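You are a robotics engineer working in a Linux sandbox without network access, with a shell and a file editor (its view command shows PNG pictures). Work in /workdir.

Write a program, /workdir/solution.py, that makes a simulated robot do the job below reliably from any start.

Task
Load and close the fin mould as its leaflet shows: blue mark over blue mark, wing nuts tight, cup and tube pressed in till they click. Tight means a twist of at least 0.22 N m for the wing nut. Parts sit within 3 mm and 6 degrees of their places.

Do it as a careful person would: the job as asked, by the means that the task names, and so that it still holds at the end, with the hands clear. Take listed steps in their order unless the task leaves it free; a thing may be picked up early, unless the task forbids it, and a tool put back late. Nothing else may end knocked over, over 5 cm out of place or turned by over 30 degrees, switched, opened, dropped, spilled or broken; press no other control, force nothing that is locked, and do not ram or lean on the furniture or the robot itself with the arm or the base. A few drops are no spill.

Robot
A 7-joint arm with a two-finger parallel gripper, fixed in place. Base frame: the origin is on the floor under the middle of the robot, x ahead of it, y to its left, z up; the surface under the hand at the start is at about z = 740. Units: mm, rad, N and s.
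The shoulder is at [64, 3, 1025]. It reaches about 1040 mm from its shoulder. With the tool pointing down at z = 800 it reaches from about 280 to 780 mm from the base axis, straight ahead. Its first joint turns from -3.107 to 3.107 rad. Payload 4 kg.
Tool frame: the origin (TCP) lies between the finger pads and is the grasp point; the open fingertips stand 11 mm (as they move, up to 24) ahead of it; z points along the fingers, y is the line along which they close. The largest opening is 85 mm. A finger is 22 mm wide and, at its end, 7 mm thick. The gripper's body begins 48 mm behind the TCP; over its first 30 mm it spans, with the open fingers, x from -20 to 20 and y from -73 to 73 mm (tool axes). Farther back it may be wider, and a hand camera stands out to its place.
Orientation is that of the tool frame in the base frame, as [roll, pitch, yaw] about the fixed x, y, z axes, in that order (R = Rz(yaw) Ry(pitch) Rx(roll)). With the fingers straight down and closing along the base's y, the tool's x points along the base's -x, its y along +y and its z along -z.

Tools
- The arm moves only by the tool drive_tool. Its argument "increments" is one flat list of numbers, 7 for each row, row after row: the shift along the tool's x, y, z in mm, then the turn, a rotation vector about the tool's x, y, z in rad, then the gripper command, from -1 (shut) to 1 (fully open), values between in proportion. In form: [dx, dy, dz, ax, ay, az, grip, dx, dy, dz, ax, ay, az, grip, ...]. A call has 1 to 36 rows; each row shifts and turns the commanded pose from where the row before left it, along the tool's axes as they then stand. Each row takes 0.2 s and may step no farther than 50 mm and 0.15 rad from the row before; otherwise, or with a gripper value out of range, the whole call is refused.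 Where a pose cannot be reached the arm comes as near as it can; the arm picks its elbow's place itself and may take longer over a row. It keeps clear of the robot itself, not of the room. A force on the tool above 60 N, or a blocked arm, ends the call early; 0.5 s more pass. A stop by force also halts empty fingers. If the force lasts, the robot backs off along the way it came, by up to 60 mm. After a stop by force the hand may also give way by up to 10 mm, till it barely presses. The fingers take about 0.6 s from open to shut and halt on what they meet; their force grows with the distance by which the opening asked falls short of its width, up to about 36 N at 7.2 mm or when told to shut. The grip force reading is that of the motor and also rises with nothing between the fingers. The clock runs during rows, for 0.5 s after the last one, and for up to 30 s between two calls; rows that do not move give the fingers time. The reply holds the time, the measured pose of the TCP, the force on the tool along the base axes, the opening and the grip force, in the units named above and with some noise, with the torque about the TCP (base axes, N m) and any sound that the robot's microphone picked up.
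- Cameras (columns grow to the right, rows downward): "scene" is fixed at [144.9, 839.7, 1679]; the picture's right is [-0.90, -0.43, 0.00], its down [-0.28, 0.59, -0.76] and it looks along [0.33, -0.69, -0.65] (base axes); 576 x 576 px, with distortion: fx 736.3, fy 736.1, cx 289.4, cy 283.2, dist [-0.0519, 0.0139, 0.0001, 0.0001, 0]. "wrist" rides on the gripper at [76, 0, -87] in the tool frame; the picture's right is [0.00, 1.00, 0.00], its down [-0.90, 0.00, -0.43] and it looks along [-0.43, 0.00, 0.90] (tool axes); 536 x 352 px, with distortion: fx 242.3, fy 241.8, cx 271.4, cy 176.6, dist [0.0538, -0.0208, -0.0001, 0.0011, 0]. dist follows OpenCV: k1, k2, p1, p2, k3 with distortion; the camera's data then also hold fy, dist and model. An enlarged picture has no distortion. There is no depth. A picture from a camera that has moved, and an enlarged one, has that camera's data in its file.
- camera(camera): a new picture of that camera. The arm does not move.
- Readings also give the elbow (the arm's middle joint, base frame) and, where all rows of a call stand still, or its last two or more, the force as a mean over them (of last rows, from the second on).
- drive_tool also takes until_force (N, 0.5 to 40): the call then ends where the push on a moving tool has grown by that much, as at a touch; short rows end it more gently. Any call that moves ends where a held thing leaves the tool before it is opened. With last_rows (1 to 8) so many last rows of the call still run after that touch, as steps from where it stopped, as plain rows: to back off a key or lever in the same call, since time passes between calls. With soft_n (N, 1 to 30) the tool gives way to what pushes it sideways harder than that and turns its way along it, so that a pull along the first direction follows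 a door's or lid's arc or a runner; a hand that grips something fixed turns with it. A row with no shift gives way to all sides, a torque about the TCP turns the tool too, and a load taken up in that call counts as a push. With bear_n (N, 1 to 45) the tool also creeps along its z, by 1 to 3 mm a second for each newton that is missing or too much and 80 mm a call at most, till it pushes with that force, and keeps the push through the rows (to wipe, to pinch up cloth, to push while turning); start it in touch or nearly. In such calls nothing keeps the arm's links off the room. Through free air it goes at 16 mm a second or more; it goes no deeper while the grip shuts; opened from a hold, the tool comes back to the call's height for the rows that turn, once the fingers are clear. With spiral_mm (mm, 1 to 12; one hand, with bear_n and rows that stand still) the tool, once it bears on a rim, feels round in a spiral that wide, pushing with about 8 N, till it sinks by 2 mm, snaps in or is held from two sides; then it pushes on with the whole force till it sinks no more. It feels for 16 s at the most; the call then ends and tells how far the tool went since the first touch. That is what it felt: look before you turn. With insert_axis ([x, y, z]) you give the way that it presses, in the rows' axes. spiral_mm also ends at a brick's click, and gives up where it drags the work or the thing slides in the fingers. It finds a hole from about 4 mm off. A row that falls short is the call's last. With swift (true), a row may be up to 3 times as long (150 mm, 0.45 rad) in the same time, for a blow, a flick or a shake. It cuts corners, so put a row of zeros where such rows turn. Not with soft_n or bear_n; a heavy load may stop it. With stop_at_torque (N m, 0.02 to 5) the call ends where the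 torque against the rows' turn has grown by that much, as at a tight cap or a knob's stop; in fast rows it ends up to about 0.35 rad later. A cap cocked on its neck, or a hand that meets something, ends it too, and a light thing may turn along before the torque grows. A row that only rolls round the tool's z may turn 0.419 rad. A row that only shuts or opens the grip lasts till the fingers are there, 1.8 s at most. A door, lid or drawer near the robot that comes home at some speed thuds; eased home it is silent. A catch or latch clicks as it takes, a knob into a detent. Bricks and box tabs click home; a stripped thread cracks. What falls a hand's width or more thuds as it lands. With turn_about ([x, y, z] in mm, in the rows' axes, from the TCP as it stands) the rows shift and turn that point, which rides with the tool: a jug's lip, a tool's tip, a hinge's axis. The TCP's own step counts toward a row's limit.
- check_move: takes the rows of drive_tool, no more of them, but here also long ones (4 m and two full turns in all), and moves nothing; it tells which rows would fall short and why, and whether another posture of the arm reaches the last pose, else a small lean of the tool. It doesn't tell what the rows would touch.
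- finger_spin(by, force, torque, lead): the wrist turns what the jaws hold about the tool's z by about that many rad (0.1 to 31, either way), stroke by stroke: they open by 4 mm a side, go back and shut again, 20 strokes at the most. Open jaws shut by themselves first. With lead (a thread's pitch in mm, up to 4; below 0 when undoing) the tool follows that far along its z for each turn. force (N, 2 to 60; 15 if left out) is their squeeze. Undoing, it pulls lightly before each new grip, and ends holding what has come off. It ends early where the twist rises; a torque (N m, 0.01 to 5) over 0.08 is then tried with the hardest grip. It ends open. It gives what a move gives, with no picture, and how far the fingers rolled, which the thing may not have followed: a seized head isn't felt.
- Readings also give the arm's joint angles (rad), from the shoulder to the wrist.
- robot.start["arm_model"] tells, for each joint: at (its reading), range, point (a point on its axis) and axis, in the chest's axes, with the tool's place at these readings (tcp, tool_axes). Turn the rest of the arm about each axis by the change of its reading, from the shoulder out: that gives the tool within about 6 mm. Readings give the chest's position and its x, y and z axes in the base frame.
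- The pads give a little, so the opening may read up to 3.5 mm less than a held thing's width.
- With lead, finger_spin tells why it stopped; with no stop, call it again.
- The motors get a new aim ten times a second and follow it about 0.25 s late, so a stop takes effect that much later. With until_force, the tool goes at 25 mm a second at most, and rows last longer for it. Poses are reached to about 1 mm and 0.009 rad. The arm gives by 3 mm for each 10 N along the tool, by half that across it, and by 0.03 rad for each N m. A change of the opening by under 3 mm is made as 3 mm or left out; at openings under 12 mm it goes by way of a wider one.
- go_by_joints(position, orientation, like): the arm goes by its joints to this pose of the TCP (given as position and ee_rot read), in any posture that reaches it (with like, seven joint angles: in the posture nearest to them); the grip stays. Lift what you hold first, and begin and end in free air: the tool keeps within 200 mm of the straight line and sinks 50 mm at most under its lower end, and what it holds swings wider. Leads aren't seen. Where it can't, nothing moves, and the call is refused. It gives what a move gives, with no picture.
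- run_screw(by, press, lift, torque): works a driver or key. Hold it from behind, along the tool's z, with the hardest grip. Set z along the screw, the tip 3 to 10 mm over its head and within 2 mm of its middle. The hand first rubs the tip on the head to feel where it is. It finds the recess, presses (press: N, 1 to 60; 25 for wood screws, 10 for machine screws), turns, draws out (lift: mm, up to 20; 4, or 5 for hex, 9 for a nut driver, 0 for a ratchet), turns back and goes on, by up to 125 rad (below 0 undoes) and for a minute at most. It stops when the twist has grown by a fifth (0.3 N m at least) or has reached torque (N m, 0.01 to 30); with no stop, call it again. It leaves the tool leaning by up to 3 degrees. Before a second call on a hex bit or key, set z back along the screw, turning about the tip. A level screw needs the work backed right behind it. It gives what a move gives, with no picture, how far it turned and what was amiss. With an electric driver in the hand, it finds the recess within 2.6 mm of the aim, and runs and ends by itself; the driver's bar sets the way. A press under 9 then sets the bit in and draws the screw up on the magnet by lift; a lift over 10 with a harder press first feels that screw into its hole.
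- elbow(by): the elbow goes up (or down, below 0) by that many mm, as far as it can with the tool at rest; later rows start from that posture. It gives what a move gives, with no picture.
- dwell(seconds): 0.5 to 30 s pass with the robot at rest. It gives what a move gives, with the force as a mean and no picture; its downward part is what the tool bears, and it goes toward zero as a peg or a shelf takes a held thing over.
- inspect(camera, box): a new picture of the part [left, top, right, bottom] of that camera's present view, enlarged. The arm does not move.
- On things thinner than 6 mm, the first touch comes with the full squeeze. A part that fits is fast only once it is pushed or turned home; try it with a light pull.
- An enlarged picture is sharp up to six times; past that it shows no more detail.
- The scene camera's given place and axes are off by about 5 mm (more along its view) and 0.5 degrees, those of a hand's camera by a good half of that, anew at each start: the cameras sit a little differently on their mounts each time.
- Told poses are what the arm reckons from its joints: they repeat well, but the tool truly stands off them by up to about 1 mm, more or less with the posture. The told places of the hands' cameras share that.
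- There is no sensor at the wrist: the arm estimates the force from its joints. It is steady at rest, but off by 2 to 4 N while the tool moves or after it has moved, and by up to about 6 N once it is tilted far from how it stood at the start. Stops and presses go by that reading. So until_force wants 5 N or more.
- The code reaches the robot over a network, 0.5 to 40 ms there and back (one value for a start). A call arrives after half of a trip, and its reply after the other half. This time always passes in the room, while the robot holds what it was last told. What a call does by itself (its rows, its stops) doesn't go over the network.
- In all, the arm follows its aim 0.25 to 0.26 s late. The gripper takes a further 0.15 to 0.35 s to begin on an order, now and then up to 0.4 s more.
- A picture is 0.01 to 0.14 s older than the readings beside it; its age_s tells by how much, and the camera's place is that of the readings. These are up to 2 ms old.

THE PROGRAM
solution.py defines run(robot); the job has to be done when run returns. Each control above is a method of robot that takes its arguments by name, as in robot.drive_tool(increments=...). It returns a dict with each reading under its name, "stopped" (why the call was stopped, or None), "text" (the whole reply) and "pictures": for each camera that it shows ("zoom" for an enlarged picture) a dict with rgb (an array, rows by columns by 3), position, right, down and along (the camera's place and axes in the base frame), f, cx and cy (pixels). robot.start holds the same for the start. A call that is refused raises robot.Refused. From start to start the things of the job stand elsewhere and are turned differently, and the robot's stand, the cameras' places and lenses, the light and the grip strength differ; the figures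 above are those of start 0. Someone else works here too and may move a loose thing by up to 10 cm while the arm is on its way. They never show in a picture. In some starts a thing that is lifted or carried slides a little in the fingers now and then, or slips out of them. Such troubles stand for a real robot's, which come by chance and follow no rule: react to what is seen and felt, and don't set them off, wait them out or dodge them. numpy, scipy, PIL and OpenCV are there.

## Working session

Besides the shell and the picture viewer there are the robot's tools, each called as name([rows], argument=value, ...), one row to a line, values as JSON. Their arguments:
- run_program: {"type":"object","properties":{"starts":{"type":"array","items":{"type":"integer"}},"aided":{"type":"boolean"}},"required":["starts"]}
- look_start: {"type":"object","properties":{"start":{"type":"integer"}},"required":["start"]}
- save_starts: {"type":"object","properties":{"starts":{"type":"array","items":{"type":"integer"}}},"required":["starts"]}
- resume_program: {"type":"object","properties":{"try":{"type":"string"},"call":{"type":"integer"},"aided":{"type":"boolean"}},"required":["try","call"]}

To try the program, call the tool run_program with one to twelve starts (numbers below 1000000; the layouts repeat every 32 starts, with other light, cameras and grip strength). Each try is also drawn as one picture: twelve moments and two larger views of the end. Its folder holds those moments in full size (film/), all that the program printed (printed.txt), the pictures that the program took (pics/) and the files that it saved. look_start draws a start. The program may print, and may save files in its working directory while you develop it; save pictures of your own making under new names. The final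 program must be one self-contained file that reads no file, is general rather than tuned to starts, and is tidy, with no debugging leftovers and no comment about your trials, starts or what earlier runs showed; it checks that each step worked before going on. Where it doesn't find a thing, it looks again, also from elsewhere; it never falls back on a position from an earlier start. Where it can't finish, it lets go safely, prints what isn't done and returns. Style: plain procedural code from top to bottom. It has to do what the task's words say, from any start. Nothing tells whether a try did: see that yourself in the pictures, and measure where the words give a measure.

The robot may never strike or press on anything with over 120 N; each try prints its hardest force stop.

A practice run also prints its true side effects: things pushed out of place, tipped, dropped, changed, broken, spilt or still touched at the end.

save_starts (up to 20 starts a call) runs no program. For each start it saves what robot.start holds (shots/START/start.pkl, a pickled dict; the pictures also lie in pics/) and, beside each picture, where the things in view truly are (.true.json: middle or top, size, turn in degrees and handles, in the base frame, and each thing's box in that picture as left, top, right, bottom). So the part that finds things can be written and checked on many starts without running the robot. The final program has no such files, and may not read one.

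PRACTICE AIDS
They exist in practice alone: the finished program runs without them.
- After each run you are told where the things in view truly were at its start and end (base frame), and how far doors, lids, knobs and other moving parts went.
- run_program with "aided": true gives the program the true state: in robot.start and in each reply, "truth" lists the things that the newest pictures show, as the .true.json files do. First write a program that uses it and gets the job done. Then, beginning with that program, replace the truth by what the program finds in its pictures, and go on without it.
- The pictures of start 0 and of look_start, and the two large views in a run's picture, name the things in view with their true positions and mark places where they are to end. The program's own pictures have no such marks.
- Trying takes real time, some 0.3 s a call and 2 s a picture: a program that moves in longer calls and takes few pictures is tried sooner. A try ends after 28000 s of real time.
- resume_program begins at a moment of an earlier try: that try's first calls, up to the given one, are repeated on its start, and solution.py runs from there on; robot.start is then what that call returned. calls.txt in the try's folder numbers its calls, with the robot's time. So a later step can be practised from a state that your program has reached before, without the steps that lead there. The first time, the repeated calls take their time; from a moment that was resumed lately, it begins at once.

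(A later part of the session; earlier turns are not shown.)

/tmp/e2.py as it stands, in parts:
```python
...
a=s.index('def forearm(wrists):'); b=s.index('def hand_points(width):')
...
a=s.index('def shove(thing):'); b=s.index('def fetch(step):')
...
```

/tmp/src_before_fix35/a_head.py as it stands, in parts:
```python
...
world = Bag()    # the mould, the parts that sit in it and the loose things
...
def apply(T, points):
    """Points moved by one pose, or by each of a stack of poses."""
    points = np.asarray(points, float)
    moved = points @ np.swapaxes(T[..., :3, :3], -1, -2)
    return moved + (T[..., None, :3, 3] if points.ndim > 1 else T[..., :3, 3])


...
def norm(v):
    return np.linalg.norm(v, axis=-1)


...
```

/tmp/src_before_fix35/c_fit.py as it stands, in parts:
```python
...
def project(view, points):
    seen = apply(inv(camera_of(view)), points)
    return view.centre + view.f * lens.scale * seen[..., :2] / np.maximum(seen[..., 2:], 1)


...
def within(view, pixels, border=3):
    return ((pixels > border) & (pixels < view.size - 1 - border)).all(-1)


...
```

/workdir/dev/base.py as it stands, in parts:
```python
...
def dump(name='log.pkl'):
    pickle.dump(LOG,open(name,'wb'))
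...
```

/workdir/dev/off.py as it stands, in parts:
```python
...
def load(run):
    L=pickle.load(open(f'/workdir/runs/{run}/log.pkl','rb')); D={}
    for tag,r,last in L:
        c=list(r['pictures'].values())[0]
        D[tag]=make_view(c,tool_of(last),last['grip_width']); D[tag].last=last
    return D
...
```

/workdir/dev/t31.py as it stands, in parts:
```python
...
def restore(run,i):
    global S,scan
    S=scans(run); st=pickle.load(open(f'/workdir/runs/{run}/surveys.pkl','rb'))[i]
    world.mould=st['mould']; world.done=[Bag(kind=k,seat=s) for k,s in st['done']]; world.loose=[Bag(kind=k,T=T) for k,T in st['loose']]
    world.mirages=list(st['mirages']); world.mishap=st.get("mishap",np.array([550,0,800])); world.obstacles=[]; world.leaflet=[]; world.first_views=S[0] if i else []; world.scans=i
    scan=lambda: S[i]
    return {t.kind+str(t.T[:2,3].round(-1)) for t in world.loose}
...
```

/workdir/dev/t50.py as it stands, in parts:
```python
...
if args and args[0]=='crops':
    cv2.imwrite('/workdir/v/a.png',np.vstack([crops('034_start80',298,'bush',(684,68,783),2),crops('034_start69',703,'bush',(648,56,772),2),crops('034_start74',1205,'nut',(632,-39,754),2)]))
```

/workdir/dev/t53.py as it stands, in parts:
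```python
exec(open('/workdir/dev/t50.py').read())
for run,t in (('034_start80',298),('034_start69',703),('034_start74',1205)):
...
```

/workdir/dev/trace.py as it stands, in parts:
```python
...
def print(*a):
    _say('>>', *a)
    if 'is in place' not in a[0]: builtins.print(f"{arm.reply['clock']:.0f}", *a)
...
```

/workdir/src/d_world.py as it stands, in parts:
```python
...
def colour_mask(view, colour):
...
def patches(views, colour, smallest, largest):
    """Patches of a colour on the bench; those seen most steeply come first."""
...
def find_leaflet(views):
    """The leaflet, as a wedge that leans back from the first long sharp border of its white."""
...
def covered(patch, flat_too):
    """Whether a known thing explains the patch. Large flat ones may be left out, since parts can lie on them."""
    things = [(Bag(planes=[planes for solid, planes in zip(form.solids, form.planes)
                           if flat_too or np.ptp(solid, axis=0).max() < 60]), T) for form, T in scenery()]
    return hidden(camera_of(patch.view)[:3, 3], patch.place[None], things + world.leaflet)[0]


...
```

run_program(starts=[28,25,21,31,30,26], aided=true)

```text
start 28: the program ran to its end; ended at 1011 s after 773 calls; force stops 0; side effects: none; picture: runs/037_start28/film.png
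truly, at the start (base frame, mm): fin mould middle [591.0, 123.0, 770.0], turned -101.0 degrees; steel dowel middle [779.0, -101.0, 758.0], turned 31.0 degrees; steel dowel middle [720.0, 166.0, 758.0], turned -178.0 degrees; brass bush middle [635.0, -206.0, 749.0], turned 27.0 degrees; brass bush middle [867.0, -174.0, 749.0], turned 119.0 degrees; green fin core middle [459.0, -174.0, 749.0], turned -42.0 degrees; mould top middle [597.0, 391.0, 764.0], turned -139.0 degrees; wing nut middle [567.0, -115.0, 751.0], turned -164.0 degrees; wing nut middle [555.0, -54.0, 751.0], turned -18.0 degrees; red pouring cup middle [652.0, -78.0, 759.0], turned -8.0 degrees; white vent tube middle [699.0, -145.0, 775.0], turned -86.0 degrees; zinc anode middle [515.0, -330.0, 748.0], turned -10.0 degrees; black cleat middle [635.0, -330.0, 748.0], turned 5.0 degrees; brown mailer left inner wall middle [530.0, -446.0, 741.0], turned to 0.0 degrees (shut 90.0, open 0.0); brown mailer left wall top middle [530.0, -480.0, 741.0], turned to 0.0 degrees (shut 90.0, open 0.0); drilled block middle [698.0, -127.0, 749.0], turned -86.0 degrees
truly, at the end (base frame, mm): fin mould middle [588.0, 122.0, 770.0], turned -100.0 degrees; steel dowel middle [608.0, 27.0, 776.0], turned 30.0 degrees; steel dowel middle [640.0, 204.0, 776.0], turned -166.0 degrees; green fin core middle [587.0, 122.0, 774.0], turned -100.0 degrees; mould top middle [588.0, 122.0, 798.0], turned -100.0 degrees; wing nut middle [564.0, 31.0, 803.0], turned -84.0 degrees; wing nut middle [597.0, 216.0, 803.0], turned 114.0 degrees; red pouring cup middle [589.0, 173.0, 804.0], turned 95.0 degrees; white vent tube middle [592.0, 69.0, 809.0], turned -34.0 degrees; drilled block middle [698.0, -127.0, 749.0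], turned -86.0 degrees; fin mould leaflet middle [966.0, 165.0, 873.0], turned -88.0 degrees
truly, parts that move: brown mailer left inner wall turns from 90 (shut) to 0 (open) degrees: 0 at the start, 0 to 0 on the way, 0 at the end; brown mailer left wall top turns from 90 (shut) to 0 (open) degrees: 0 at the start, 0 to 0 on the way, 0 at the end; brown mailer left outer wall turns from 90 (shut) to 0 (open) degrees: -0 at the start, -0 to -0 on the way, -0 at the end; brown mailer left front ear turns from 90 (shut) to 0 (open) degrees: -0 at the start, -0 to -0 on the way, -0 at the end; brown mailer left back ear turns from 90 (shut) to 0 (open) degrees: 0 at the start, 0 to 0 on the way, 0 at the end; brown mailer left lid wing turns from 90 (shut) to 0 (open) degrees: 0 at the start, 0 to 0 on the way, 0 at the end
194 At the bush: the bush slipped out of the fingers
266 At the bush: the bush slipped out of the fingers
333 At the bush: the bush slipped out of the fingers
869 At the cup: no cup is to be seen
1010 The mould is loaded and closed.

start 25: the program ran to its end; ended at 943 s after 661 calls; force stops 0; side effects: none; picture: runs/037_start25/film.png
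truly, at the start (base frame, mm): fin mould middle [654.0, 129.0, 770.0], turned -15.0 degrees; steel dowel middle [630.0, -117.0, 758.0], turned 83.0 degrees; steel dowel middle [622.0, -70.0, 758.0], turned 59.0 degrees; brass bush middle [831.0, -36.0, 749.0], turned 35.0 degrees; brass bush middle [701.0, -99.0, 749.0], turned -153.0 degrees; green fin core middle [489.0, -220.0, 749.0], turned -81.0 degrees; mould top middle [573.0, 355.0, 764.0], turned 18.0 degrees; wing nut middle [554.0, -79.0, 751.0], turned -140.0 degrees; wing nut middle [880.0, -80.0, 751.0], turned 150.0 degrees; red pouring cup middle [714.0, -156.0, 755.0], turned -180.0 degrees; white vent tube middle [755.0, -148.0, 775.0], turned -90.0 degrees
truly, at the end (base frame, mm): fin mould middle [655.0, 130.0, 770.0], turned -14.0 degrees; steel dowel middle [752.0, 142.0, 776.0], turned 109.0 degrees; steel dowel middle [578.0, 187.0, 776.0], turned 87.0 degrees; mould top middle [656.0, 130.0, 798.0], turned -14.0 degrees; wing nut middle [562.0, 145.0, 803.0], turned -74.0 degrees; wing nut middle [744.0, 98.0, 803.0], turned -99.0 degrees; red pouring cup middle [606.0, 135.0, 804.0], turned 59.0 degrees; white vent tube middle [710.0, 130.0, 809.0], turned -41.0 degrees; fin mould leaflet middle [973.0, 185.0, 873.0], turned -94.0 degrees; drilled block middle [755.0, -130.0, 749.0], turned -90.0 degrees
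truly, parts that move: brown mailer left inner wall turns from 90 (shut) to 0 (open) degrees: 0 at the start, 0 to 0 on the way, 0 at the end; brown mailer left wall top turns from 90 (shut) to 0 (open) degrees: 0 at the start, 0 to 0 on the way, 0 at the end; brown mailer left front ear turns from 90 (shut) to 0 (open) degrees: -0 at the start, -0 to -0 on the way, -0 at the end; brown mailer left outer wall turns from 90 (shut) to 0 (open) degrees: -0 at the start, -0 to -0 on the way, -0 at the end
436 At the nut: no nut is to be seen
506 At the nut: no nut is to be seen
943 The mould is loaded and closed.

start 21: the program ran to its end; ended at 887 s after 623 calls; force stops 0; side effects: none; picture: runs/037_start21/film.png
truly, at the start (base frame, mm): fin mould middle [666.0, 66.0, 770.0], turned -3.0 degrees; steel dowel middle [472.0, 55.0, 758.0], turned 165.0 degrees; steel dowel middle [523.0, -37.0, 758.0], turned -136.0 degrees; brass bush middle [757.0, -55.0, 749.0], turned -60.0 degrees; brass bush middle [612.0, -172.0, 749.0], turned -46.0 degrees; green fin core middle [481.0, -165.0, 749.0], turned -106.0 degrees; mould top middle [531.0, 334.0, 764.0], turned 94.0 degrees; wing nut middle [606.0, -314.0, 751.0], turned 72.0 degrees; wing nut middle [858.0, -70.0, 751.0], turned -8.0 degrees; red pouring cup middle [668.0, -228.0, 755.0], turned 39.0 degrees; white vent tube middle [744.0, -217.0, 775.0], turned -99.0 degrees
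truly, at the end (base frame, mm): fin mould middle [666.0, 66.0, 770.0], turned -3.0 degrees; steel dowel middle [578.0, 107.0, 776.0], turned 121.0 degrees; steel dowel middle [758.0, 97.0, 776.0], turned -37.0 degrees; mould top middle [666.0, 66.0, 798.0], turned -3.0 degrees; wing nut middle [760.0, 53.0, 803.0], turned -91.0 degrees; wing nut middle [572.0, 63.0, 803.0], turned 85.0 degrees; red pouring cup middle [616.0, 60.0, 804.0], turned -114.0 degrees; white vent tube middle [719.0, 76.0, 809.0], turned -67.0 degrees; fin mould leaflet middle [1010.0, 29.0, 873.0], turned -94.0 degrees; drilled block middle [747.0, -199.0, 749.0], turned -99.0 degrees
truly, parts that move: brown mailer left inner wall turns from 90 (shut) to 0 (open) degrees: 0 at the start, 0 to 0 on the way, 0 at the end; brown mailer left wall top turns from 90 (shut) to 0 (open) degrees: 0 at the start, 0 to 0 on the way, 0 at the end
699 At the cup: the cup slipped out of the fingers
887 The mould is loaded and closed.

start 31: the program ran to its end; ended at 880 s after 602 calls; force stops 0; side effects: none; picture: runs/037_start31/film.png
truly, at the start (base frame, mm): fin mould middle [603.0, 157.0, 770.0], turned 180.0 degrees; steel dowel middle [436.0, -12.0, 758.0], turned -161.0 degrees; steel dowel middle [473.0, 27.0, 758.0], turned 163.0 degrees; brass bush middle [746.0, -294.0, 749.0], turned 169.0 degrees; brass bush middle [454.0, 60.0, 749.0], turned -115.0 degrees; green fin core middle [559.0, -17.0, 749.0], turned 91.0 degrees; mould top middle [525.0, 342.0, 764.0], turned -22.0 degrees; wing nut middle [647.0, -11.0, 751.0], turned 165.0 degrees; wing nut middle [479.0, -168.0, 751.0], turned -53.0 degrees; red pouring cup middle [738.0, -10.0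, 755.0], turned -135.0 degrees; white vent tube middle [675.0, -186.0, 775.0], turned -73.0 degrees
truly, at the end (base frame, mm): fin mould middle [603.0, 157.0, 770.0], turned 180.0 degrees; steel dowel middle [514.0, 121.0, 776.0], turned 167.0 degrees; brass bush middle [650.0, 171.0, 774.0], turned -156.0 degrees; mould top middle [604.0, 157.0, 798.0], turned 180.0 degrees; wing nut middle [697.0, 164.0, 803.0], turned -73.0 degrees; wing nut middle [509.0, 166.0, 803.0], turned 104.0 degrees; red pouring cup middle [654.0, 165.0, 804.0], turned -5.0 degrees; white vent tube middle [552.0, 144.0, 809.0], turned 2.0 degrees; fin mould leaflet middle [911.0, 0.0, 873.0], turned -88.0 degrees; drilled block middle [670.0, -169.0, 749.0], turned -73.0 degrees
truly, parts that move: brown mailer left inner wall turns from 90 (shut) to 0 (open) degrees: 0 at the start, 0 to 0 on the way, 0 at the end; brown mailer left wall top turns from 90 (shut) to 0 (open) degrees: 0 at the start, 0 to 0 on the way, 0 at the end; brown mailer left outer wall turns from 90 (shut) to 0 (open) degrees: -0 at the start, -0 to -0 on the way, -0 at the end; brown mailer left front ear turns from 90 (shut) to 0 (open) degrees: -0 at the start, -0 to -0 on the way, -0 at the end
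454 At the nut: the nut slipped out of the fingers
880 The mould is loaded and closed.

start 30: the program ran to its end; ended at 1146 s after 800 calls; force stops 0; side effects: none; picture: runs/037_start30/film.png
truly, at the start (base frame, mm): fin mould middle [518.0, 27.0, 770.0], turned -95.0 degrees; steel dowel middle [675.0, -143.0, 758.0], turned -150.0 degrees; steel dowel middle [552.0, -194.0, 758.0], turned -75.0 degrees; brass bush middle [628.0, -36.0, 749.0], turned -75.0 degrees; brass bush middle [413.0, 182.0, 749.0], turned -60.0 degrees; green fin core middle [382.0, -175.0, 749.0], turned -95.0 degrees; mould top middle [555.0, 322.0, 764.0], turned 98.0 degrees; wing nut middle [381.0, -43.0, 751.0], turned 74.0 degrees; wing nut middle [718.0, 29.0, 751.0], turned 37.0 degrees; red pouring cup middle [490.0, -187.0, 755.0], turned -97.0 degrees; white vent tube middle [626.0, -258.0, 775.0], turned -89.0 degrees
truly, at the end (base frame, mm): fin mould middle [516.0, 27.0, 770.0], turned -94.0 degrees; steel dowel middle [546.0, -65.0, 776.0], turned -61.0 degrees; mould top middle [517.0, 28.0, 798.0], turned -94.0 degrees; wing nut middle [501.0, -66.0, 803.0], turned 74.0 degrees; wing nut middle [515.0, 122.0, 803.0], turned 105.0 degrees; red pouring cup middle [512.0, 78.0, 804.0], turned 6.0 degrees; white vent tube middle [526.0, -25.0, 809.0], turned -45.0 degrees; drilled block middle [626.0, -240.0, 749.0], turned -89.0 degrees; zinc anode middle [465.0, -380.0, 748.0], turned -10.0 degrees; black cleat middle [585.0, -380.0, 748.0], turned 5.0 degrees; fin mould leaflet middle [889.0, 115.0, 873.0], turned -82.0 degrees
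truly, parts that move: brown mailer left inner wall turns from 90 (shut) to 0 (open) degrees: 0 at the start, 0 to 0 on the way, 0 at the end; brown mailer left wall top turns from 90 (shut) to 0 (open) degrees: 0 at the start, 0 to 0 on the way, 0 at the end; brown mailer left outer wall turns from 90 (shut) to 0 (open) degrees: -0 at the start, -0 to -0 on the way, -0 at the end
101 At the dowel: the dowel slipped out of the fingers
372 At the nut: the nut slipped out of the fingers
458 At the nut: the fingers did not close on the nut
1146 The mould is loaded and closed.

start 26: the program ran to its end; ended at 800 s after 553 calls; force stops 0; side effects: none; picture: runs/037_start26/film.png
truly, at the start (base frame, mm): fin mould middle [598.0, 70.0, 770.0], turned -12.0 degrees; steel dowel middle [667.0, -106.0, 758.0], turned 110.0 degrees; steel dowel middle [670.0, -65.0, 758.0], turned -166.0 degrees; brass bush middle [514.0, -150.0, 749.0], turned 63.0 degrees; brass bush middle [562.0, -271.0, 749.0], turned 63.0 degrees; green fin core middle [397.0, 15.0, 749.0], turned 104.0 degrees; mould top middle [585.0, 332.0, 764.0], turned 32.0 degrees; wing nut middle [768.0, -232.0, 751.0], turned -85.0 degrees; wing nut middle [422.0, -118.0, 751.0], turned 3.0 degrees; red pouring cup middle [487.0, -304.0, 755.0], turned 163.0 degrees; white vent tube middle [642.0, -251.0, 775.0], turned -76.0 degrees; zinc anode middle [465.0, -380.0, 748.0], turned -10.0 degrees; drilled block middle [637.0, -234.0, 749.0], turned -76.0 degrees; black cleat middle [585.0, -380.0, 748.0], turned 5.0 degrees; brown mailer left inner wall middle [480.0, -496.0, 741.0], turned to 0.0 degrees (shut 90.0, open 0.0); brown mailer left wall top middle [480.0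, -530.0, 741.0], turned to 0.0 degrees (shut 90.0, open 0.0)
truly, at the end (base frame, mm): fin mould middle [598.0, 70.0, 770.0], turned -12.0 degrees; steel dowel middle [694.0, 87.0, 776.0], turned 104.0 degrees; steel dowel middle [518.0, 125.0, 776.0], turned -153.0 degrees; mould top middle [599.0, 70.0, 798.0], turned -12.0 degrees; wing nut middle [688.0, 43.0, 803.0], turned 91.0 degrees; wing nut middle [504.0, 82.0, 803.0], turned 95.0 degrees; red pouring cup middle [548.0, 73.0, 804.0], turned 125.0 degrees; white vent tube middle [652.0, 72.0, 809.0], turned -89.0 degrees; fin mould leaflet middle [901.0, 89.0, 873.0], turned -95.0 degrees; drilled block middle [637.0, -234.0, 749.0], turned -76.0 degrees
truly, parts that move: brown mailer left inner wall turns from 90 (shut) to 0 (open) degrees: 0 at the start, 0 to 0 on the way, 0 at the end; brown mailer left wall top turns from 90 (shut) to 0 (open) degrees: 0 at the start, 0 to 0 on the way, 0 at the end; brown mailer left outer wall turns from 90 (shut) to 0 (open) degrees: -0 at the start, -0 to -0 on the way, -0 at the end; brown mailer left lid wing turns from 90 (shut) to 0 (open) degrees: 0 at the start, 0 to 0 on the way, 0 at the end
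800 The mould is loaded and closed.
```

```bash
cd /workdir && cat tr.sh; for r in 28 21 31 30; do echo "== $r"; grep -n -B7 "slipped out" runs/037_start$r/trace.txt | cut -c1-230; done
```

```text
#!/bin/bash
# tr.sh run t0 t1 [file] [width]
awk -v a=$2 -v b=$3 '$1>=a && $1<=b' /workdir/runs/$1/${4:-trace}.txt | cut -c1-${5:-200}
== 28
41- 177.6 find_in_seat(bush) -> [609.1,166.3,766.3 h-100 t0.6] dz 0.8 proud 0.8 q0.84 n86 #18
42- 177.6 >> The bush is in place.
43- 177.6 plan_move(bush[869.4,-174.1,739.6 h-21 t0.0],..,False,0) -> way(c2.84 w14 o28 pick[866.2,-173.7,774.1 h-6 t22.5] place[585.1,168.5,800.0 h125 t22.5]) 
44- 181.2   recheck(bush[869.4,-174.1,739.6 h-6 t0.0],..,6) -> None q0.75 n83 #19
45- 189.6   measure_load() -> None [-10.42  -0.1   33.11] z[ 0.38  0.   -0.93] x[ 0.93 -0.    0.38] w14.0 q0.61 n59 #20
46- 190.6 take(bush[869.4,-174.1,739.6 h-21 t0.0],way(c2.84 w14 o28 pick[866.2,-173.7,774.1 h-6 t22.5] place[585.1,168.5,800.0 h125 t22.5]),..) -> None [864.7,-173.0,785.4 h-7 t22.4] F[-1.4, 3.5, -3.1] Tz-0.25 w14.0 q[-0.2  0.9  0
47- 193.0 !! stopped in row 10: the held thing left the tool; the commanded pose is now the measured one [802.0,-96.9,800.4 h21 t14.8] F[0.8, 1.4, -2.7] Tz-0.04 w0.0 q[-0.3  1.   0.4]
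48: 193.7 >> At the bush: the bush slipped out of the fingers
--
54- 238.2 find_in_seat(bush) -> None q0.06 n85 #24
55- 244.8 recheck(bush[798.2,-138.1,747.4 h-119 t89.2],..,6,3) -> None q0.72 n88 #25
56- 244.8 plan_move(bush[798.2,-137.9,747.1 h-13 t89.1],..,False,0) -> way(c4.03 w14 o28 pick[800.3,-136.3,768.3 h38 t15.9] place[592.2,-249.8,768.2 h60 t15.0]) VIA
57- 256.1   recheck(bush[811.7,-127.5,747.3 h-142 t89.1],..,1.50) -> None q0.75 n87 #26
58- 260.9   measure_load() -> None [ 8.14  0.03 24.23] z[-0.97 -0.   -0.26] x[ 0.26  0.   -0.97] w14.0 q0.66 n59 #27
59- 262.0 take(bush[798.2,-137.9,747.1 h-13 t89.1],way(c4.03 w14 o28 pick[800.3,-136.3,768.3 h38 t15.9] place[592.2,-249.8,768.2 h60 t15.0]),..) -> None [800.6,-135.9,784.0 h38 t16.7] F[-1.9, 3.6, -0.7] Tz-0.14 w14.0 q[-0.   1.1  
60- 265.5   !! stopped in row 15: the held thing left the tool; the commanded pose is now the measured one [684.5,-197.5,816.3 h51 t14.3] F[0.1, 1.4, -0.4] Tz0.06 w0.0 q[-0.1  1.   1.4]
61: 266.2 >> At the bush: the bush slipped out of the fingers
--
67- 309.9   fit_mould(..,..) -> True [588.4,122.2,740.0 h-100 t0.0] q0.86 n330 #31
68- 309.9 find_in_seat(bush) -> None q0.02 n85 #32
69- 314.9 recheck(bush[701.4,-186.7,758.8 h-9 t0.0],..,6,3) -> None q0.86 n85 #33
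70- 314.9 plan_move(bush[701.6,-186.6,759.1 h-10 t0.0],..,False,4) -> way(c2.27 w14 o28 pick[701.6,-186.6,793.2 h65 t0.0] place[595.0,-245.0,773.7 h15 t0.0]) VIA
71- 323.3   recheck(bush[701.6,-186.6,759.1 h65 t0.0],..,1.50) -> None q0.85 n85 #34
72- 330.8   measure_load() -> None [-0.06 -0.01 34.4 ] z[-0.  0. -1.] x[ 1.  0. -0.] w13.6 q0.81 n60 #35
73- 332.1   !! stopped in row 3: the held thing left the tool; the commanded pose is now the measured one [701.5,-186.3,805.7 h65 t0.1] F[-0.4, 2.7, -0.8] Tz0.02 w0.0 q[0.2 1.2 1.5]
74: 332.8 >> At the bush: the bush slipped out of the fingers
== 21
120- 673.6 >> The nut is in place.
121- 679.9 recheck(cup[655.6,-212.5,754.6 h-16 t87.8],..,6,3) -> None q0.88 n107 #57
122- 679.9 plan_move(cup[655.0,-212.4,755.8 h83 t89.5],..,False,0) -> way(c3.04 w31.6 o45.6 pick[671.4,-232.7,767.3 h-51 t0.5] place[553.0,-179.8,767.7 h60 t0.0]) VIA
123- 689.1   recheck(cup[655.0,-212.4,755.8 h129 t89.5],..,1.50) -> None q0.89 n126 #58
124- 695.8   measure_load() -> None [-28.38  -0.18  11.07] z[1. 0. 0.] x[-0.  0.  1.] w31.8 q0.82 n88 #59
125- 697.1 take(cup[655.0,-212.4,755.8 h83 t89.5],way(c3.04 w31.6 o45.6 pick[671.4,-232.7,767.3 h-51 t0.5] place[553.0,-179.8,767.7 h60 t0.0]),..) -> None [671.9,-231.5,801.2 h-51 t2.1] F[-0.5, -0.8, 0.0] Tz-0.18 w31.8 q[ 0.   1.2
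126- 698.6   !! stopped in row 4: the held thing left the tool; the commanded pose is now the measured one [642.6,-218.1,796.1 h-23 t2.3] F[-0.7, -1.1, 0.3] Tz0.03 w0.0 q[-0.1  1.1 -0.1]
127: 699.3 >> At the cup: the cup slipped out of the fingers
== 31
94- 436.6 find_in_seat(nut) -> [697.4,164.3,792.7 h-73 t0.7] dz 0.7 proud 0.8 q0.69 n156 #44
95- 436.6 >> The nut is in place.
96- 436.6 plan_move(nut[479.2,-168.2,740.0 h-54 t0.0],..,True,0) -> way(c1.66 w15 o29 pick[479.2,-168.2,769.1 h-54 t0.0] place[509.3,165.2,821.1 h135 t0.0]) 
97- 441.5   recheck(nut[479.2,-168.2,740.0 h-54 t0.0],..,6) -> None q0.68 n155 #45
98- 450.6   measure_load() -> None [-0.08 -0.17 28.7 ] z[ 0.01 -0.   -1.  ] x[ 1.   -0.    0.01] w15.3 q0.61 n111 #46
99- 451.8 take(nut[479.2,-168.2,740.0 h-54 t0.0],way(c1.66 w15 o29 pick[479.2,-168.2,769.1 h-54 t0.0] place[509.3,165.2,821.1 h135 t0.0]),..) -> None [479.0,-167.3,792.0 h-53 t0.5] F[-1.2, 0.4, -0.5] Tz-0.37 w15.3 q[ 0.2  0.6 -0.4
100- 453.7 !! stopped in row 8: the held thing left the tool; the commanded pose is now the measured one [483.1,-125.6,797.8 h-30 t0.8] F[-1.8, 0.7, 1.2] Tz-0.06 w0.0 q[ 0.1  0.7 -0.2]
101: 454.5 >> At the nut: the nut slipped out of the fingers
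== 30
14-  87.3   fit_mould(..,..) -> True [517.7,26.8,740.0 h-95 t0.0] q0.81 n324 #5
15-  87.3 find_in_seat(dowel) -> [561.7,112.7,758.6 h-95 t0.6] dz 0.6 proud 0.7 q0.70 n44 #6
16-  87.3 >> The dowel is in place.
17-  87.3 plan_move(dowel[552.6,-193.9,740.0 h-10 t0.0],..,False,0) -> way(c0.13 w10 o24 pick[552.6,-193.9,781.6 h-85 t0.0] place[545.9,-65.9,799.6 h-35 t0.0]) 
18-  92.4   recheck(dowel[552.6,-193.9,740.0 h-85 t0.0],..,6) -> None q0.70 n65 #7
19-  98.4   measure_load() -> None [-0.22 -0.01 41.9 ] z[-0.  0. -1.] x[1. 0. 0.] w9.6 q0.66 n40 #8
20-  99.8   !! stopped in row 4: the held thing left the tool; the commanded pose is now the measured one [552.8,-194.1,806.8 h-85 t0.2] F[-2.2, -0.9, 1.6] Tz-0.13 w0.0 q[ 0.1  0.8 -1.1]
21: 100.6 >> At the dowel: the dowel slipped out of the fingers
--
96- 353.6 put_down([580.0,250.0,740.0 h-30 t0.0]) -> None 
97- 356.7 recheck(nut[580.5,249.9,740.0 h-30 t0.0],..,6,3) -> None q0.70 n153 #47
98- 356.7 plan_move(nut[581.1,249.6,740.9 h-30 t0.0],..,True,-1) -> way(c0.43 w15 o29 pick[581.1,249.6,770.0 h-30 t0.0] place[517.7,121.3,821.1 h130 t0.0]) 
99- 358.7   recheck(nut[581.1,249.6,740.9 h-30 t0.0],..,1.50) -> None q0.57 n150 #48
100- 366.4   measure_load() -> None [ 0.64 -0.09 29.31] z[ 0.  0. -1.] x[ 1. -0.  0.] w15.2 q0.55 n111 #49
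101- 367.6 take(nut[581.1,249.6,740.9 h-30 t0.0],way(c0.43 w15 o29 pick[581.1,249.6,770.0 h-30 t0.0] place[517.7,121.3,821.1 h130 t0.0]),..) -> None [580.6,250.1,793.5 h-30 t0.2] F[-1.3, -0.6, -1.4] Tz0.09 w15.2 q[ 0.3  1.  -0.8]
102- 371.0 !! stopped in row 15: the held thing left the tool; the commanded pose is now the measured one [543.5,173.0,822.6 h67 t0.6] F[-0.1, 1.1, 2.4] Tz-0.04 w0.0 q[-0.2  0.9  0.7]
103: 371.7 >> At the nut: the nut slipped out of the fingers
```

```bash
cd /workdir && grep -n "survey\|cup" runs/037_start28/trace.txt | cut -c1-420 | head -30; echo; grep -n "survey\|At the" runs/037_start25/trace.txt | cut -c1-520
```

```text
3:  51.8 survey() -> None top[596.8,391.6,740.0 h-139 t0.0] core[423.8,-141.9,740.0 h-42 t0.0] cup[658.4,-104.3,751.2 h102 t74.4] tube[699.6,-144.8,750.0 h2 t0.0] block[697.6,-124.8,740.0 h-85 t0.0] nut[567.1,-114.8,740.0 h16 t0.0] nut[555.3,-53.7,740.0 h162 t0.0] bush[636.2,-205.7,739.6 h-46 t0.0] bush[869.4,-174.1,739.6 h-21 t0.0] dowel[720.2,167.1,740.0 h-66 t0.0] dowel[778.8,-100.4,740.0 h-54 t0.0] leaflet [887.6
52: 234.1 survey() -> None top[597.1,392.0,740.0 h-139 t0.0] core[423.4,-141.7,740.0 h-42 t0.0] tube[699.2,-144.4,750.0 h3 t0.0] block[697.7,-124.8,740.0 h-85 t0.0] nut[567.1,-114.3,740.0 h16 t0.0] nut[555.2,-53.4,740.0 h162 t0.0] bush[798.2,-138.1,747.4 h-119 t89.2] leaflet [875.6,26.3,740.0 h2 t0.0]
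66: 305.9 survey() -> None top[597.1,391.6,740.0 h-139 t0.0] core[423.4,-142.0,740.0 h-42 t0.0] tube[699.3,-144.7,750.0 h3 t0.0] block[697.8,-124.7,740.0 h-85 t0.0] nut[567.0,-114.8,740.0 h16 t0.0] nut[555.1,-53.7,740.0 h162 t0.0] bush[701.4,-186.7,758.8 h-9 t0.0] leaflet 
79: 372.5 survey() -> None top[597.1,391.5,740.0 h-139 t0.0] core[423.5,-141.9,740.0 h-42 t0.0] tube[699.3,-144.6,750.0 h-1 t0.0] block[697.4,-124.5,740.0 h-85 t0.0] nut[566.9,-114.6,740.0 h16 t0.0] nut[555.0,-53.6,740.0 h162 t0.0] bush[701.2,-186.4,759.2 h-54 t0.0] leaflet [875.6,26.3,740.0 h2 t0.0]
162: 869.2 >> At the cup: no cup is to be seen
165: 903.8   recheck(cup[655.2,-66.1,742.6 h161 t38.5],..,6,3) -> None q0.89 n123 #81
166: 903.8 survey() -> None tube[700.0,-144.4,750.0 h-1 t0.0] block[698.5,-124.6,740.0 h-85 t0.0] cup[653.7,-66.2,742.9 h146 t37.4] leaflet [875.6,26.3,740.0 h2 t0.0]
168: 907.4 find_in_seat(cup) -> None q-0.02 n123 #83
169: 912.2 recheck(cup[653.7,-66.2,742.9 h146 t37.4],..,6,3) -> None q0.90 n124 #84
170: 912.2 plan_move(cup[653.5,-66.4,743.0 h135 t37.1],..,False,0) -> way(c1.10 w31.6 o45.6 pick[636.9,-59.0,783.3 h-24 t7.1] place[591.1,183.2,827.1 h80 t30.0]) 
171: 914.8   recheck(cup[653.5,-66.4,743.0 h-24 t37.1],..,1.50) -> None q0.87 n123 #85
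173: 925.6 take(cup[653.5,-66.4,743.0 h135 t37.1],way(c1.10 w31.6 o45.6 pick[636.9,-59.0,783.3 h-24 t7.1] place[591.1,183.2,827.1 h80 t30.0]),..) -> None [636.6,-58.3,813.9 h-22 t7.9] F[0.5, 3.4, -1.0] Tz-0.05 w32.0 q[ 0.3  0.8 -0.1]
176: 935.2 aim(cup,0,0) -> None 
179: 937.7 sink(cup) -> True left 1.4
181: 944.0 find_in_seat(cup) -> [589.4,172.8,785.4 h-99 t0.5] dz 1.4 proud 1.6 q0.89 n123 #90
185: 960.6 press(cup,[589.4,172.8,785.4 h-99 t0.5],38) -> None [589.3,171.5,855.6 h75 t0.8] F[2.1, 1.7, -1.2] Tz0.05 w46.0 q[-0.1  1.   0.9] CLICK
187: 963.3 find_in_seat(cup) -> [589.2,173.3,784.8 h-99 t0.6] dz 0.8 proud 0.9 q0.89 n123 #92
188: 963.3 >> The cup is in place.

3:  37.7 survey() -> None top[573.7,354.8,740.0 h18 t0.0] core[482.2,-173.1,740.0 h-81 t0.0] cup[716.2,-176.0,755.7 h-84 t88.9] tube[756.1,-147.7,750.0 h-5 t0.0] block[756.0,-127.8,740.0 h-90 t0.0] nut[554.0,-79.1,740.0 h40 t0.0] bush[702.5,-99.2,739.6 h-20 t0.0] bush[832.4,-35.7,739.6 h1 t0.0] dowel[622.9,-69.8,740.0 h-28 t0.0] dowel[630.7,-117.5,740.0 h-26 t0.0] leaflet [874.4,-52.5,740.0 h-3 t0.0]
96: 436.3 >> At the nut: no nut is to be seen
100: 499.5 survey() -> None cup[717.6,-174.4,753.1 h5 t89.7] tube[756.8,-147.1,750.0 h-6 t0.0] block[756.5,-127.3,740.0 h-90 t0.0] leaflet [856.5,-77.3,740.0 h-5 t0.0]
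103: 506.4 >> At the nut: no nut is to be seen
107: 566.1 survey() -> None cup[715.1,-175.9,755.1 h-12 t89.6] tube[755.9,-147.6,750.0 h-6 t0.0] block[755.6,-127.7,740.0 h-90 t0.0] nut[880.1,-80.2,740.7 h-30 t0.0] leaflet 
```

```bash
cd /workdir && cat > dev/t55.py <<'E'
exec(open('/workdir/dev/t50.py').read())
run='037_start25'; p=np.array([880,-80,750.])
rows=[]
for i in range(3):
    restore(run,i); world.leaflet=find_leaflet(S[i])
    form,T=world.leaflet[0]; print(i,apply(T,form.corners).round())
    vs=[v for v in S[i] if within(v,project(v,p),3)]
    print(len(vs),[project(v,p).round() for v in vs],vs and vs[0].size)
    for pa in patches(S[i],'grey',1,1e9):
        if norm(pa.place[:2]-p[:2])<45: print('  patch',pa.place.round(),cv2.contourArea(cv2.convexHull(pa.outline[:,:2].astype(np.float32))),covered(pa,True))
    vs.sort(key=lambda v:norm(v.told[:3,3]-p)); row=[]
    for v in vs[:3]:
        u=project(v,p); im=cv2.getRectSubPix(np.ascontiguousarray(v.rgb[:,:,::-1]).astype(np.uint8),(110,110),tuple(map(float,u)))
        m=cv2.getRectSubPix(colour_mask(v,'grey')*255,(110,110),tuple(map(float,u)))
        row+= [cv2.resize(im,None,fx=2,fy=2,interpolation=cv2.INTER_CUBIC),cv2.resize(np.dstack([m]*3),None,fx=2,fy=2,interpolation=cv2.INTER_NEAREST)]
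    row+=[np.zeros((220,220,3),np.uint8)]*(6-len(row)); rows.append(np.hstack(row))
cv2.imwrite('/workdir/v/a.png',np.vstack(rows))
E
python3 dev/t55.py
```

```text
0 [[ 861.  -72.  740.]
 [ 900.  441.  740.]
 [ 861.  -72.  748.]
 [ 900.  441.  748.]
 [ 986.  -81. 1010.]
 [1024.  432. 1010.]
 [1060.  -87.  740.]
 [1099.  426.  740.]]
1 [array([466., 315.])] [536 351]
  patch [883. -81. 740.] 356.4513881725725 False
  patch [893. -87. 740.] 786.4739976155106 False
1 [[ 855.  -99.  740.]
 [ 902.  428.  740.]
 [ 855.  -99.  748.]
 [ 902.  428.  748.]
 [ 979. -111. 1010.]
 [1027.  417. 1010.]
 [1054. -117.  740.]
 [1101.  410.  740.]]
1 [array([ 52., 262.])] [536 351]
  patch [894. -78. 740.] 771.153448424302 True
  patch [889. -61. 740.] 25.75382759689819 TrueTraceback (most recent call last):
  File "/workdir/dev/t55.py", line 6, in <module>
    form,T=world.leaflet[0]; print(i,apply(T,form.corners).round())
           ~~~~~~~~~~~~~^^^
IndexError: list index out of range
```

View /workdir/v/a.png

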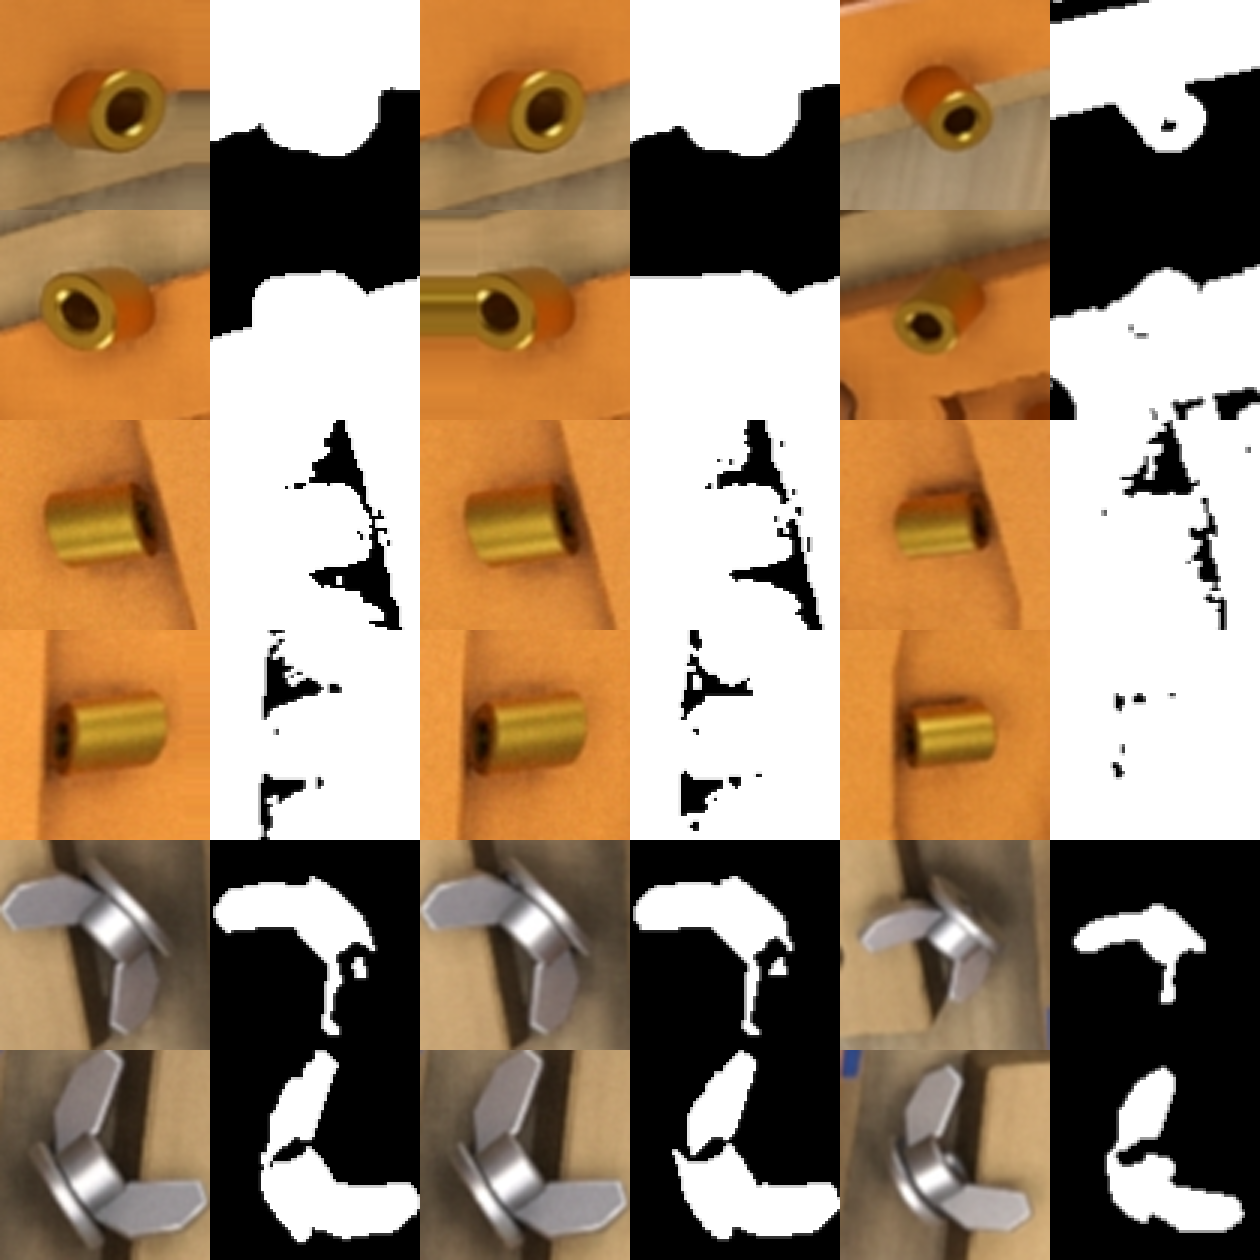

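```bash
cd /workdir && sed -i 's/    form,T=world.leaflet\[0\]; print(i,apply(T,form.corners).round())/    print(i,[apply(T,form.corners)[:2].round().tolist() for form,T in world.leaflet]); print([(round(q,2),sh(T)) for q,T,_ in search("nut",S[i],LOOKS["nut"].rests[0],BENCH)])/' dev/t55.py && python3 dev/t55.py
```

```text
0 [[[861.0, -72.0, 740.0], [900.0, 441.0, 740.0]]]
[(np.float64(0.67), '[554,-79,740 h40 z123 t0]'), (np.float64(0.67), '[554,-79,740 h40 z136 t0]'), (np.float64(0.28), '[590,-336,740 h11 z-36 t0]'), (np.float64(0.26), '[772,-481,740 h87 z102 t0]'), (np.float64(0.57), '[882,-81,740 h-30 z90 t0]'), (np.float64(0.56), '[882,-81,740 h-30 z93 t0]')]
1 [array([466., 315.])] [536 351]
  patch [883. -81. 740.] 356.4513881725725 False
  patch [893. -87. 740.] 786.4739976155106 False
1 [[[855.0, -99.0, 740.0], [902.0, 428.0, 740.0]]]
[]
1 [array([ 52., 262.])] [536 351]
  patch [894. -78. 740.] 771.153448424302 True
  patch [889. -61. 740.] 25.75382759689819 True
2 []
[(np.float64(0.27), '[771,-481,740 h85 z90 t0]'), (np.float64(0.59), '[882,-81,740 h-31 z134 t0]')]
1 [array([522., 318.])] [536 351]
  patch [888. -83. 740.] 548.8927754671313 False
```

View /workdir/v/a.png

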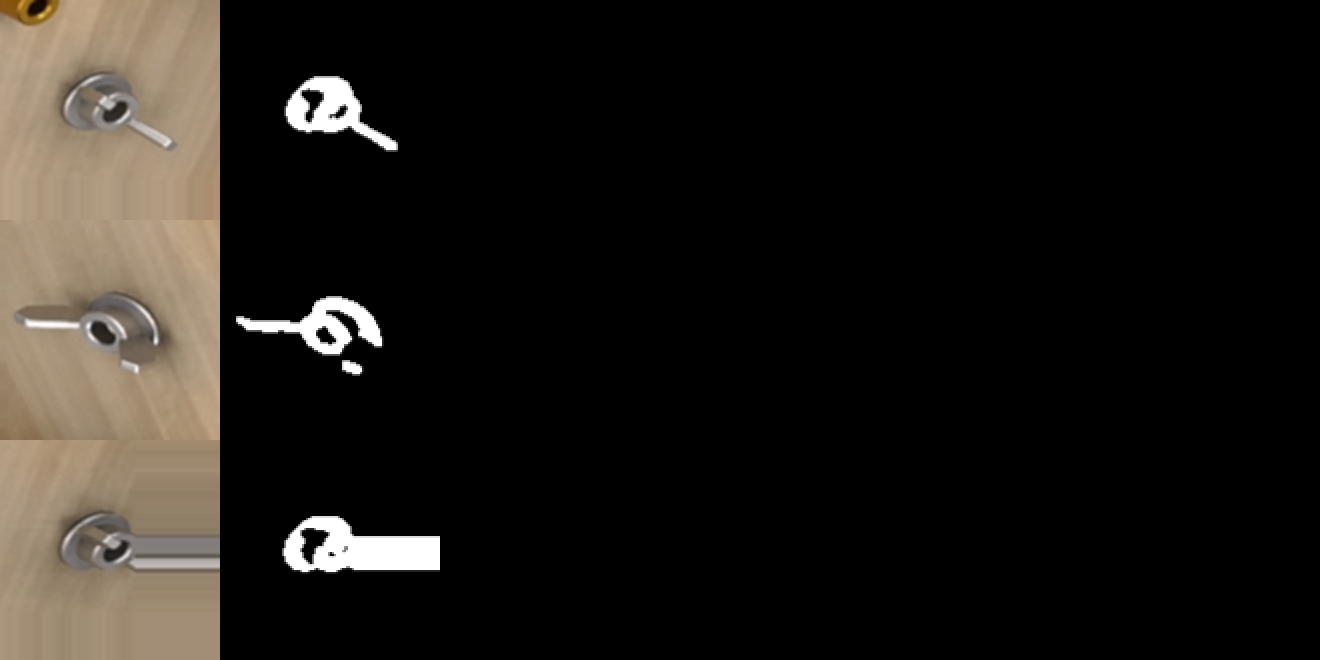

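```bash
cd /workdir && python3 - <<'E'
import json,glob,pickle,re
L={}
for f in glob.glob('shots/*/pics/*.true.json')+glob.glob('shots/*/*.true.json'):
    s=int(f.split('/')[1]); d=json.load(open(f)); d=d if isinstance(d,list) else d.get('things',d)
    for t in d:
        if 'fin mould leaflet' in t['name']: L[s%32]=t
for f in glob.glob('runs/*/log.pkl'):
    s=int(f.split('/')[1].split('start')[1])%32
    if s in L or not re.match(r'runs/(023|024|034|037)',f): continue
    try:
        for e in pickle.load(open(f,'rb')):
            for t in e['truth'] or []:
                if 'fin mould leaflet' in t['name']: L[s]=t
    except Exception as e: print(f,e)
print(sorted(L)); print(L[sorted(L)[0]])
pickle.dump(L,open('/workdir/dev/leaflets.pkl','wb'))
E
```

```text
[3, 4, 5, 7, 8, 10, 11, 12, 13, 14, 15, 16, 17, 18, 21, 25, 26, 28, 30, 31]
{'name': 'fin mould leaflet', 'centre': [821.0, 109.0, 873.0], 'size': [420.0, 193.0, 265.0], 'yaw': -79.0, 'tilt': 0, 'foot_top_z': [740.0, 1005.0]}
```

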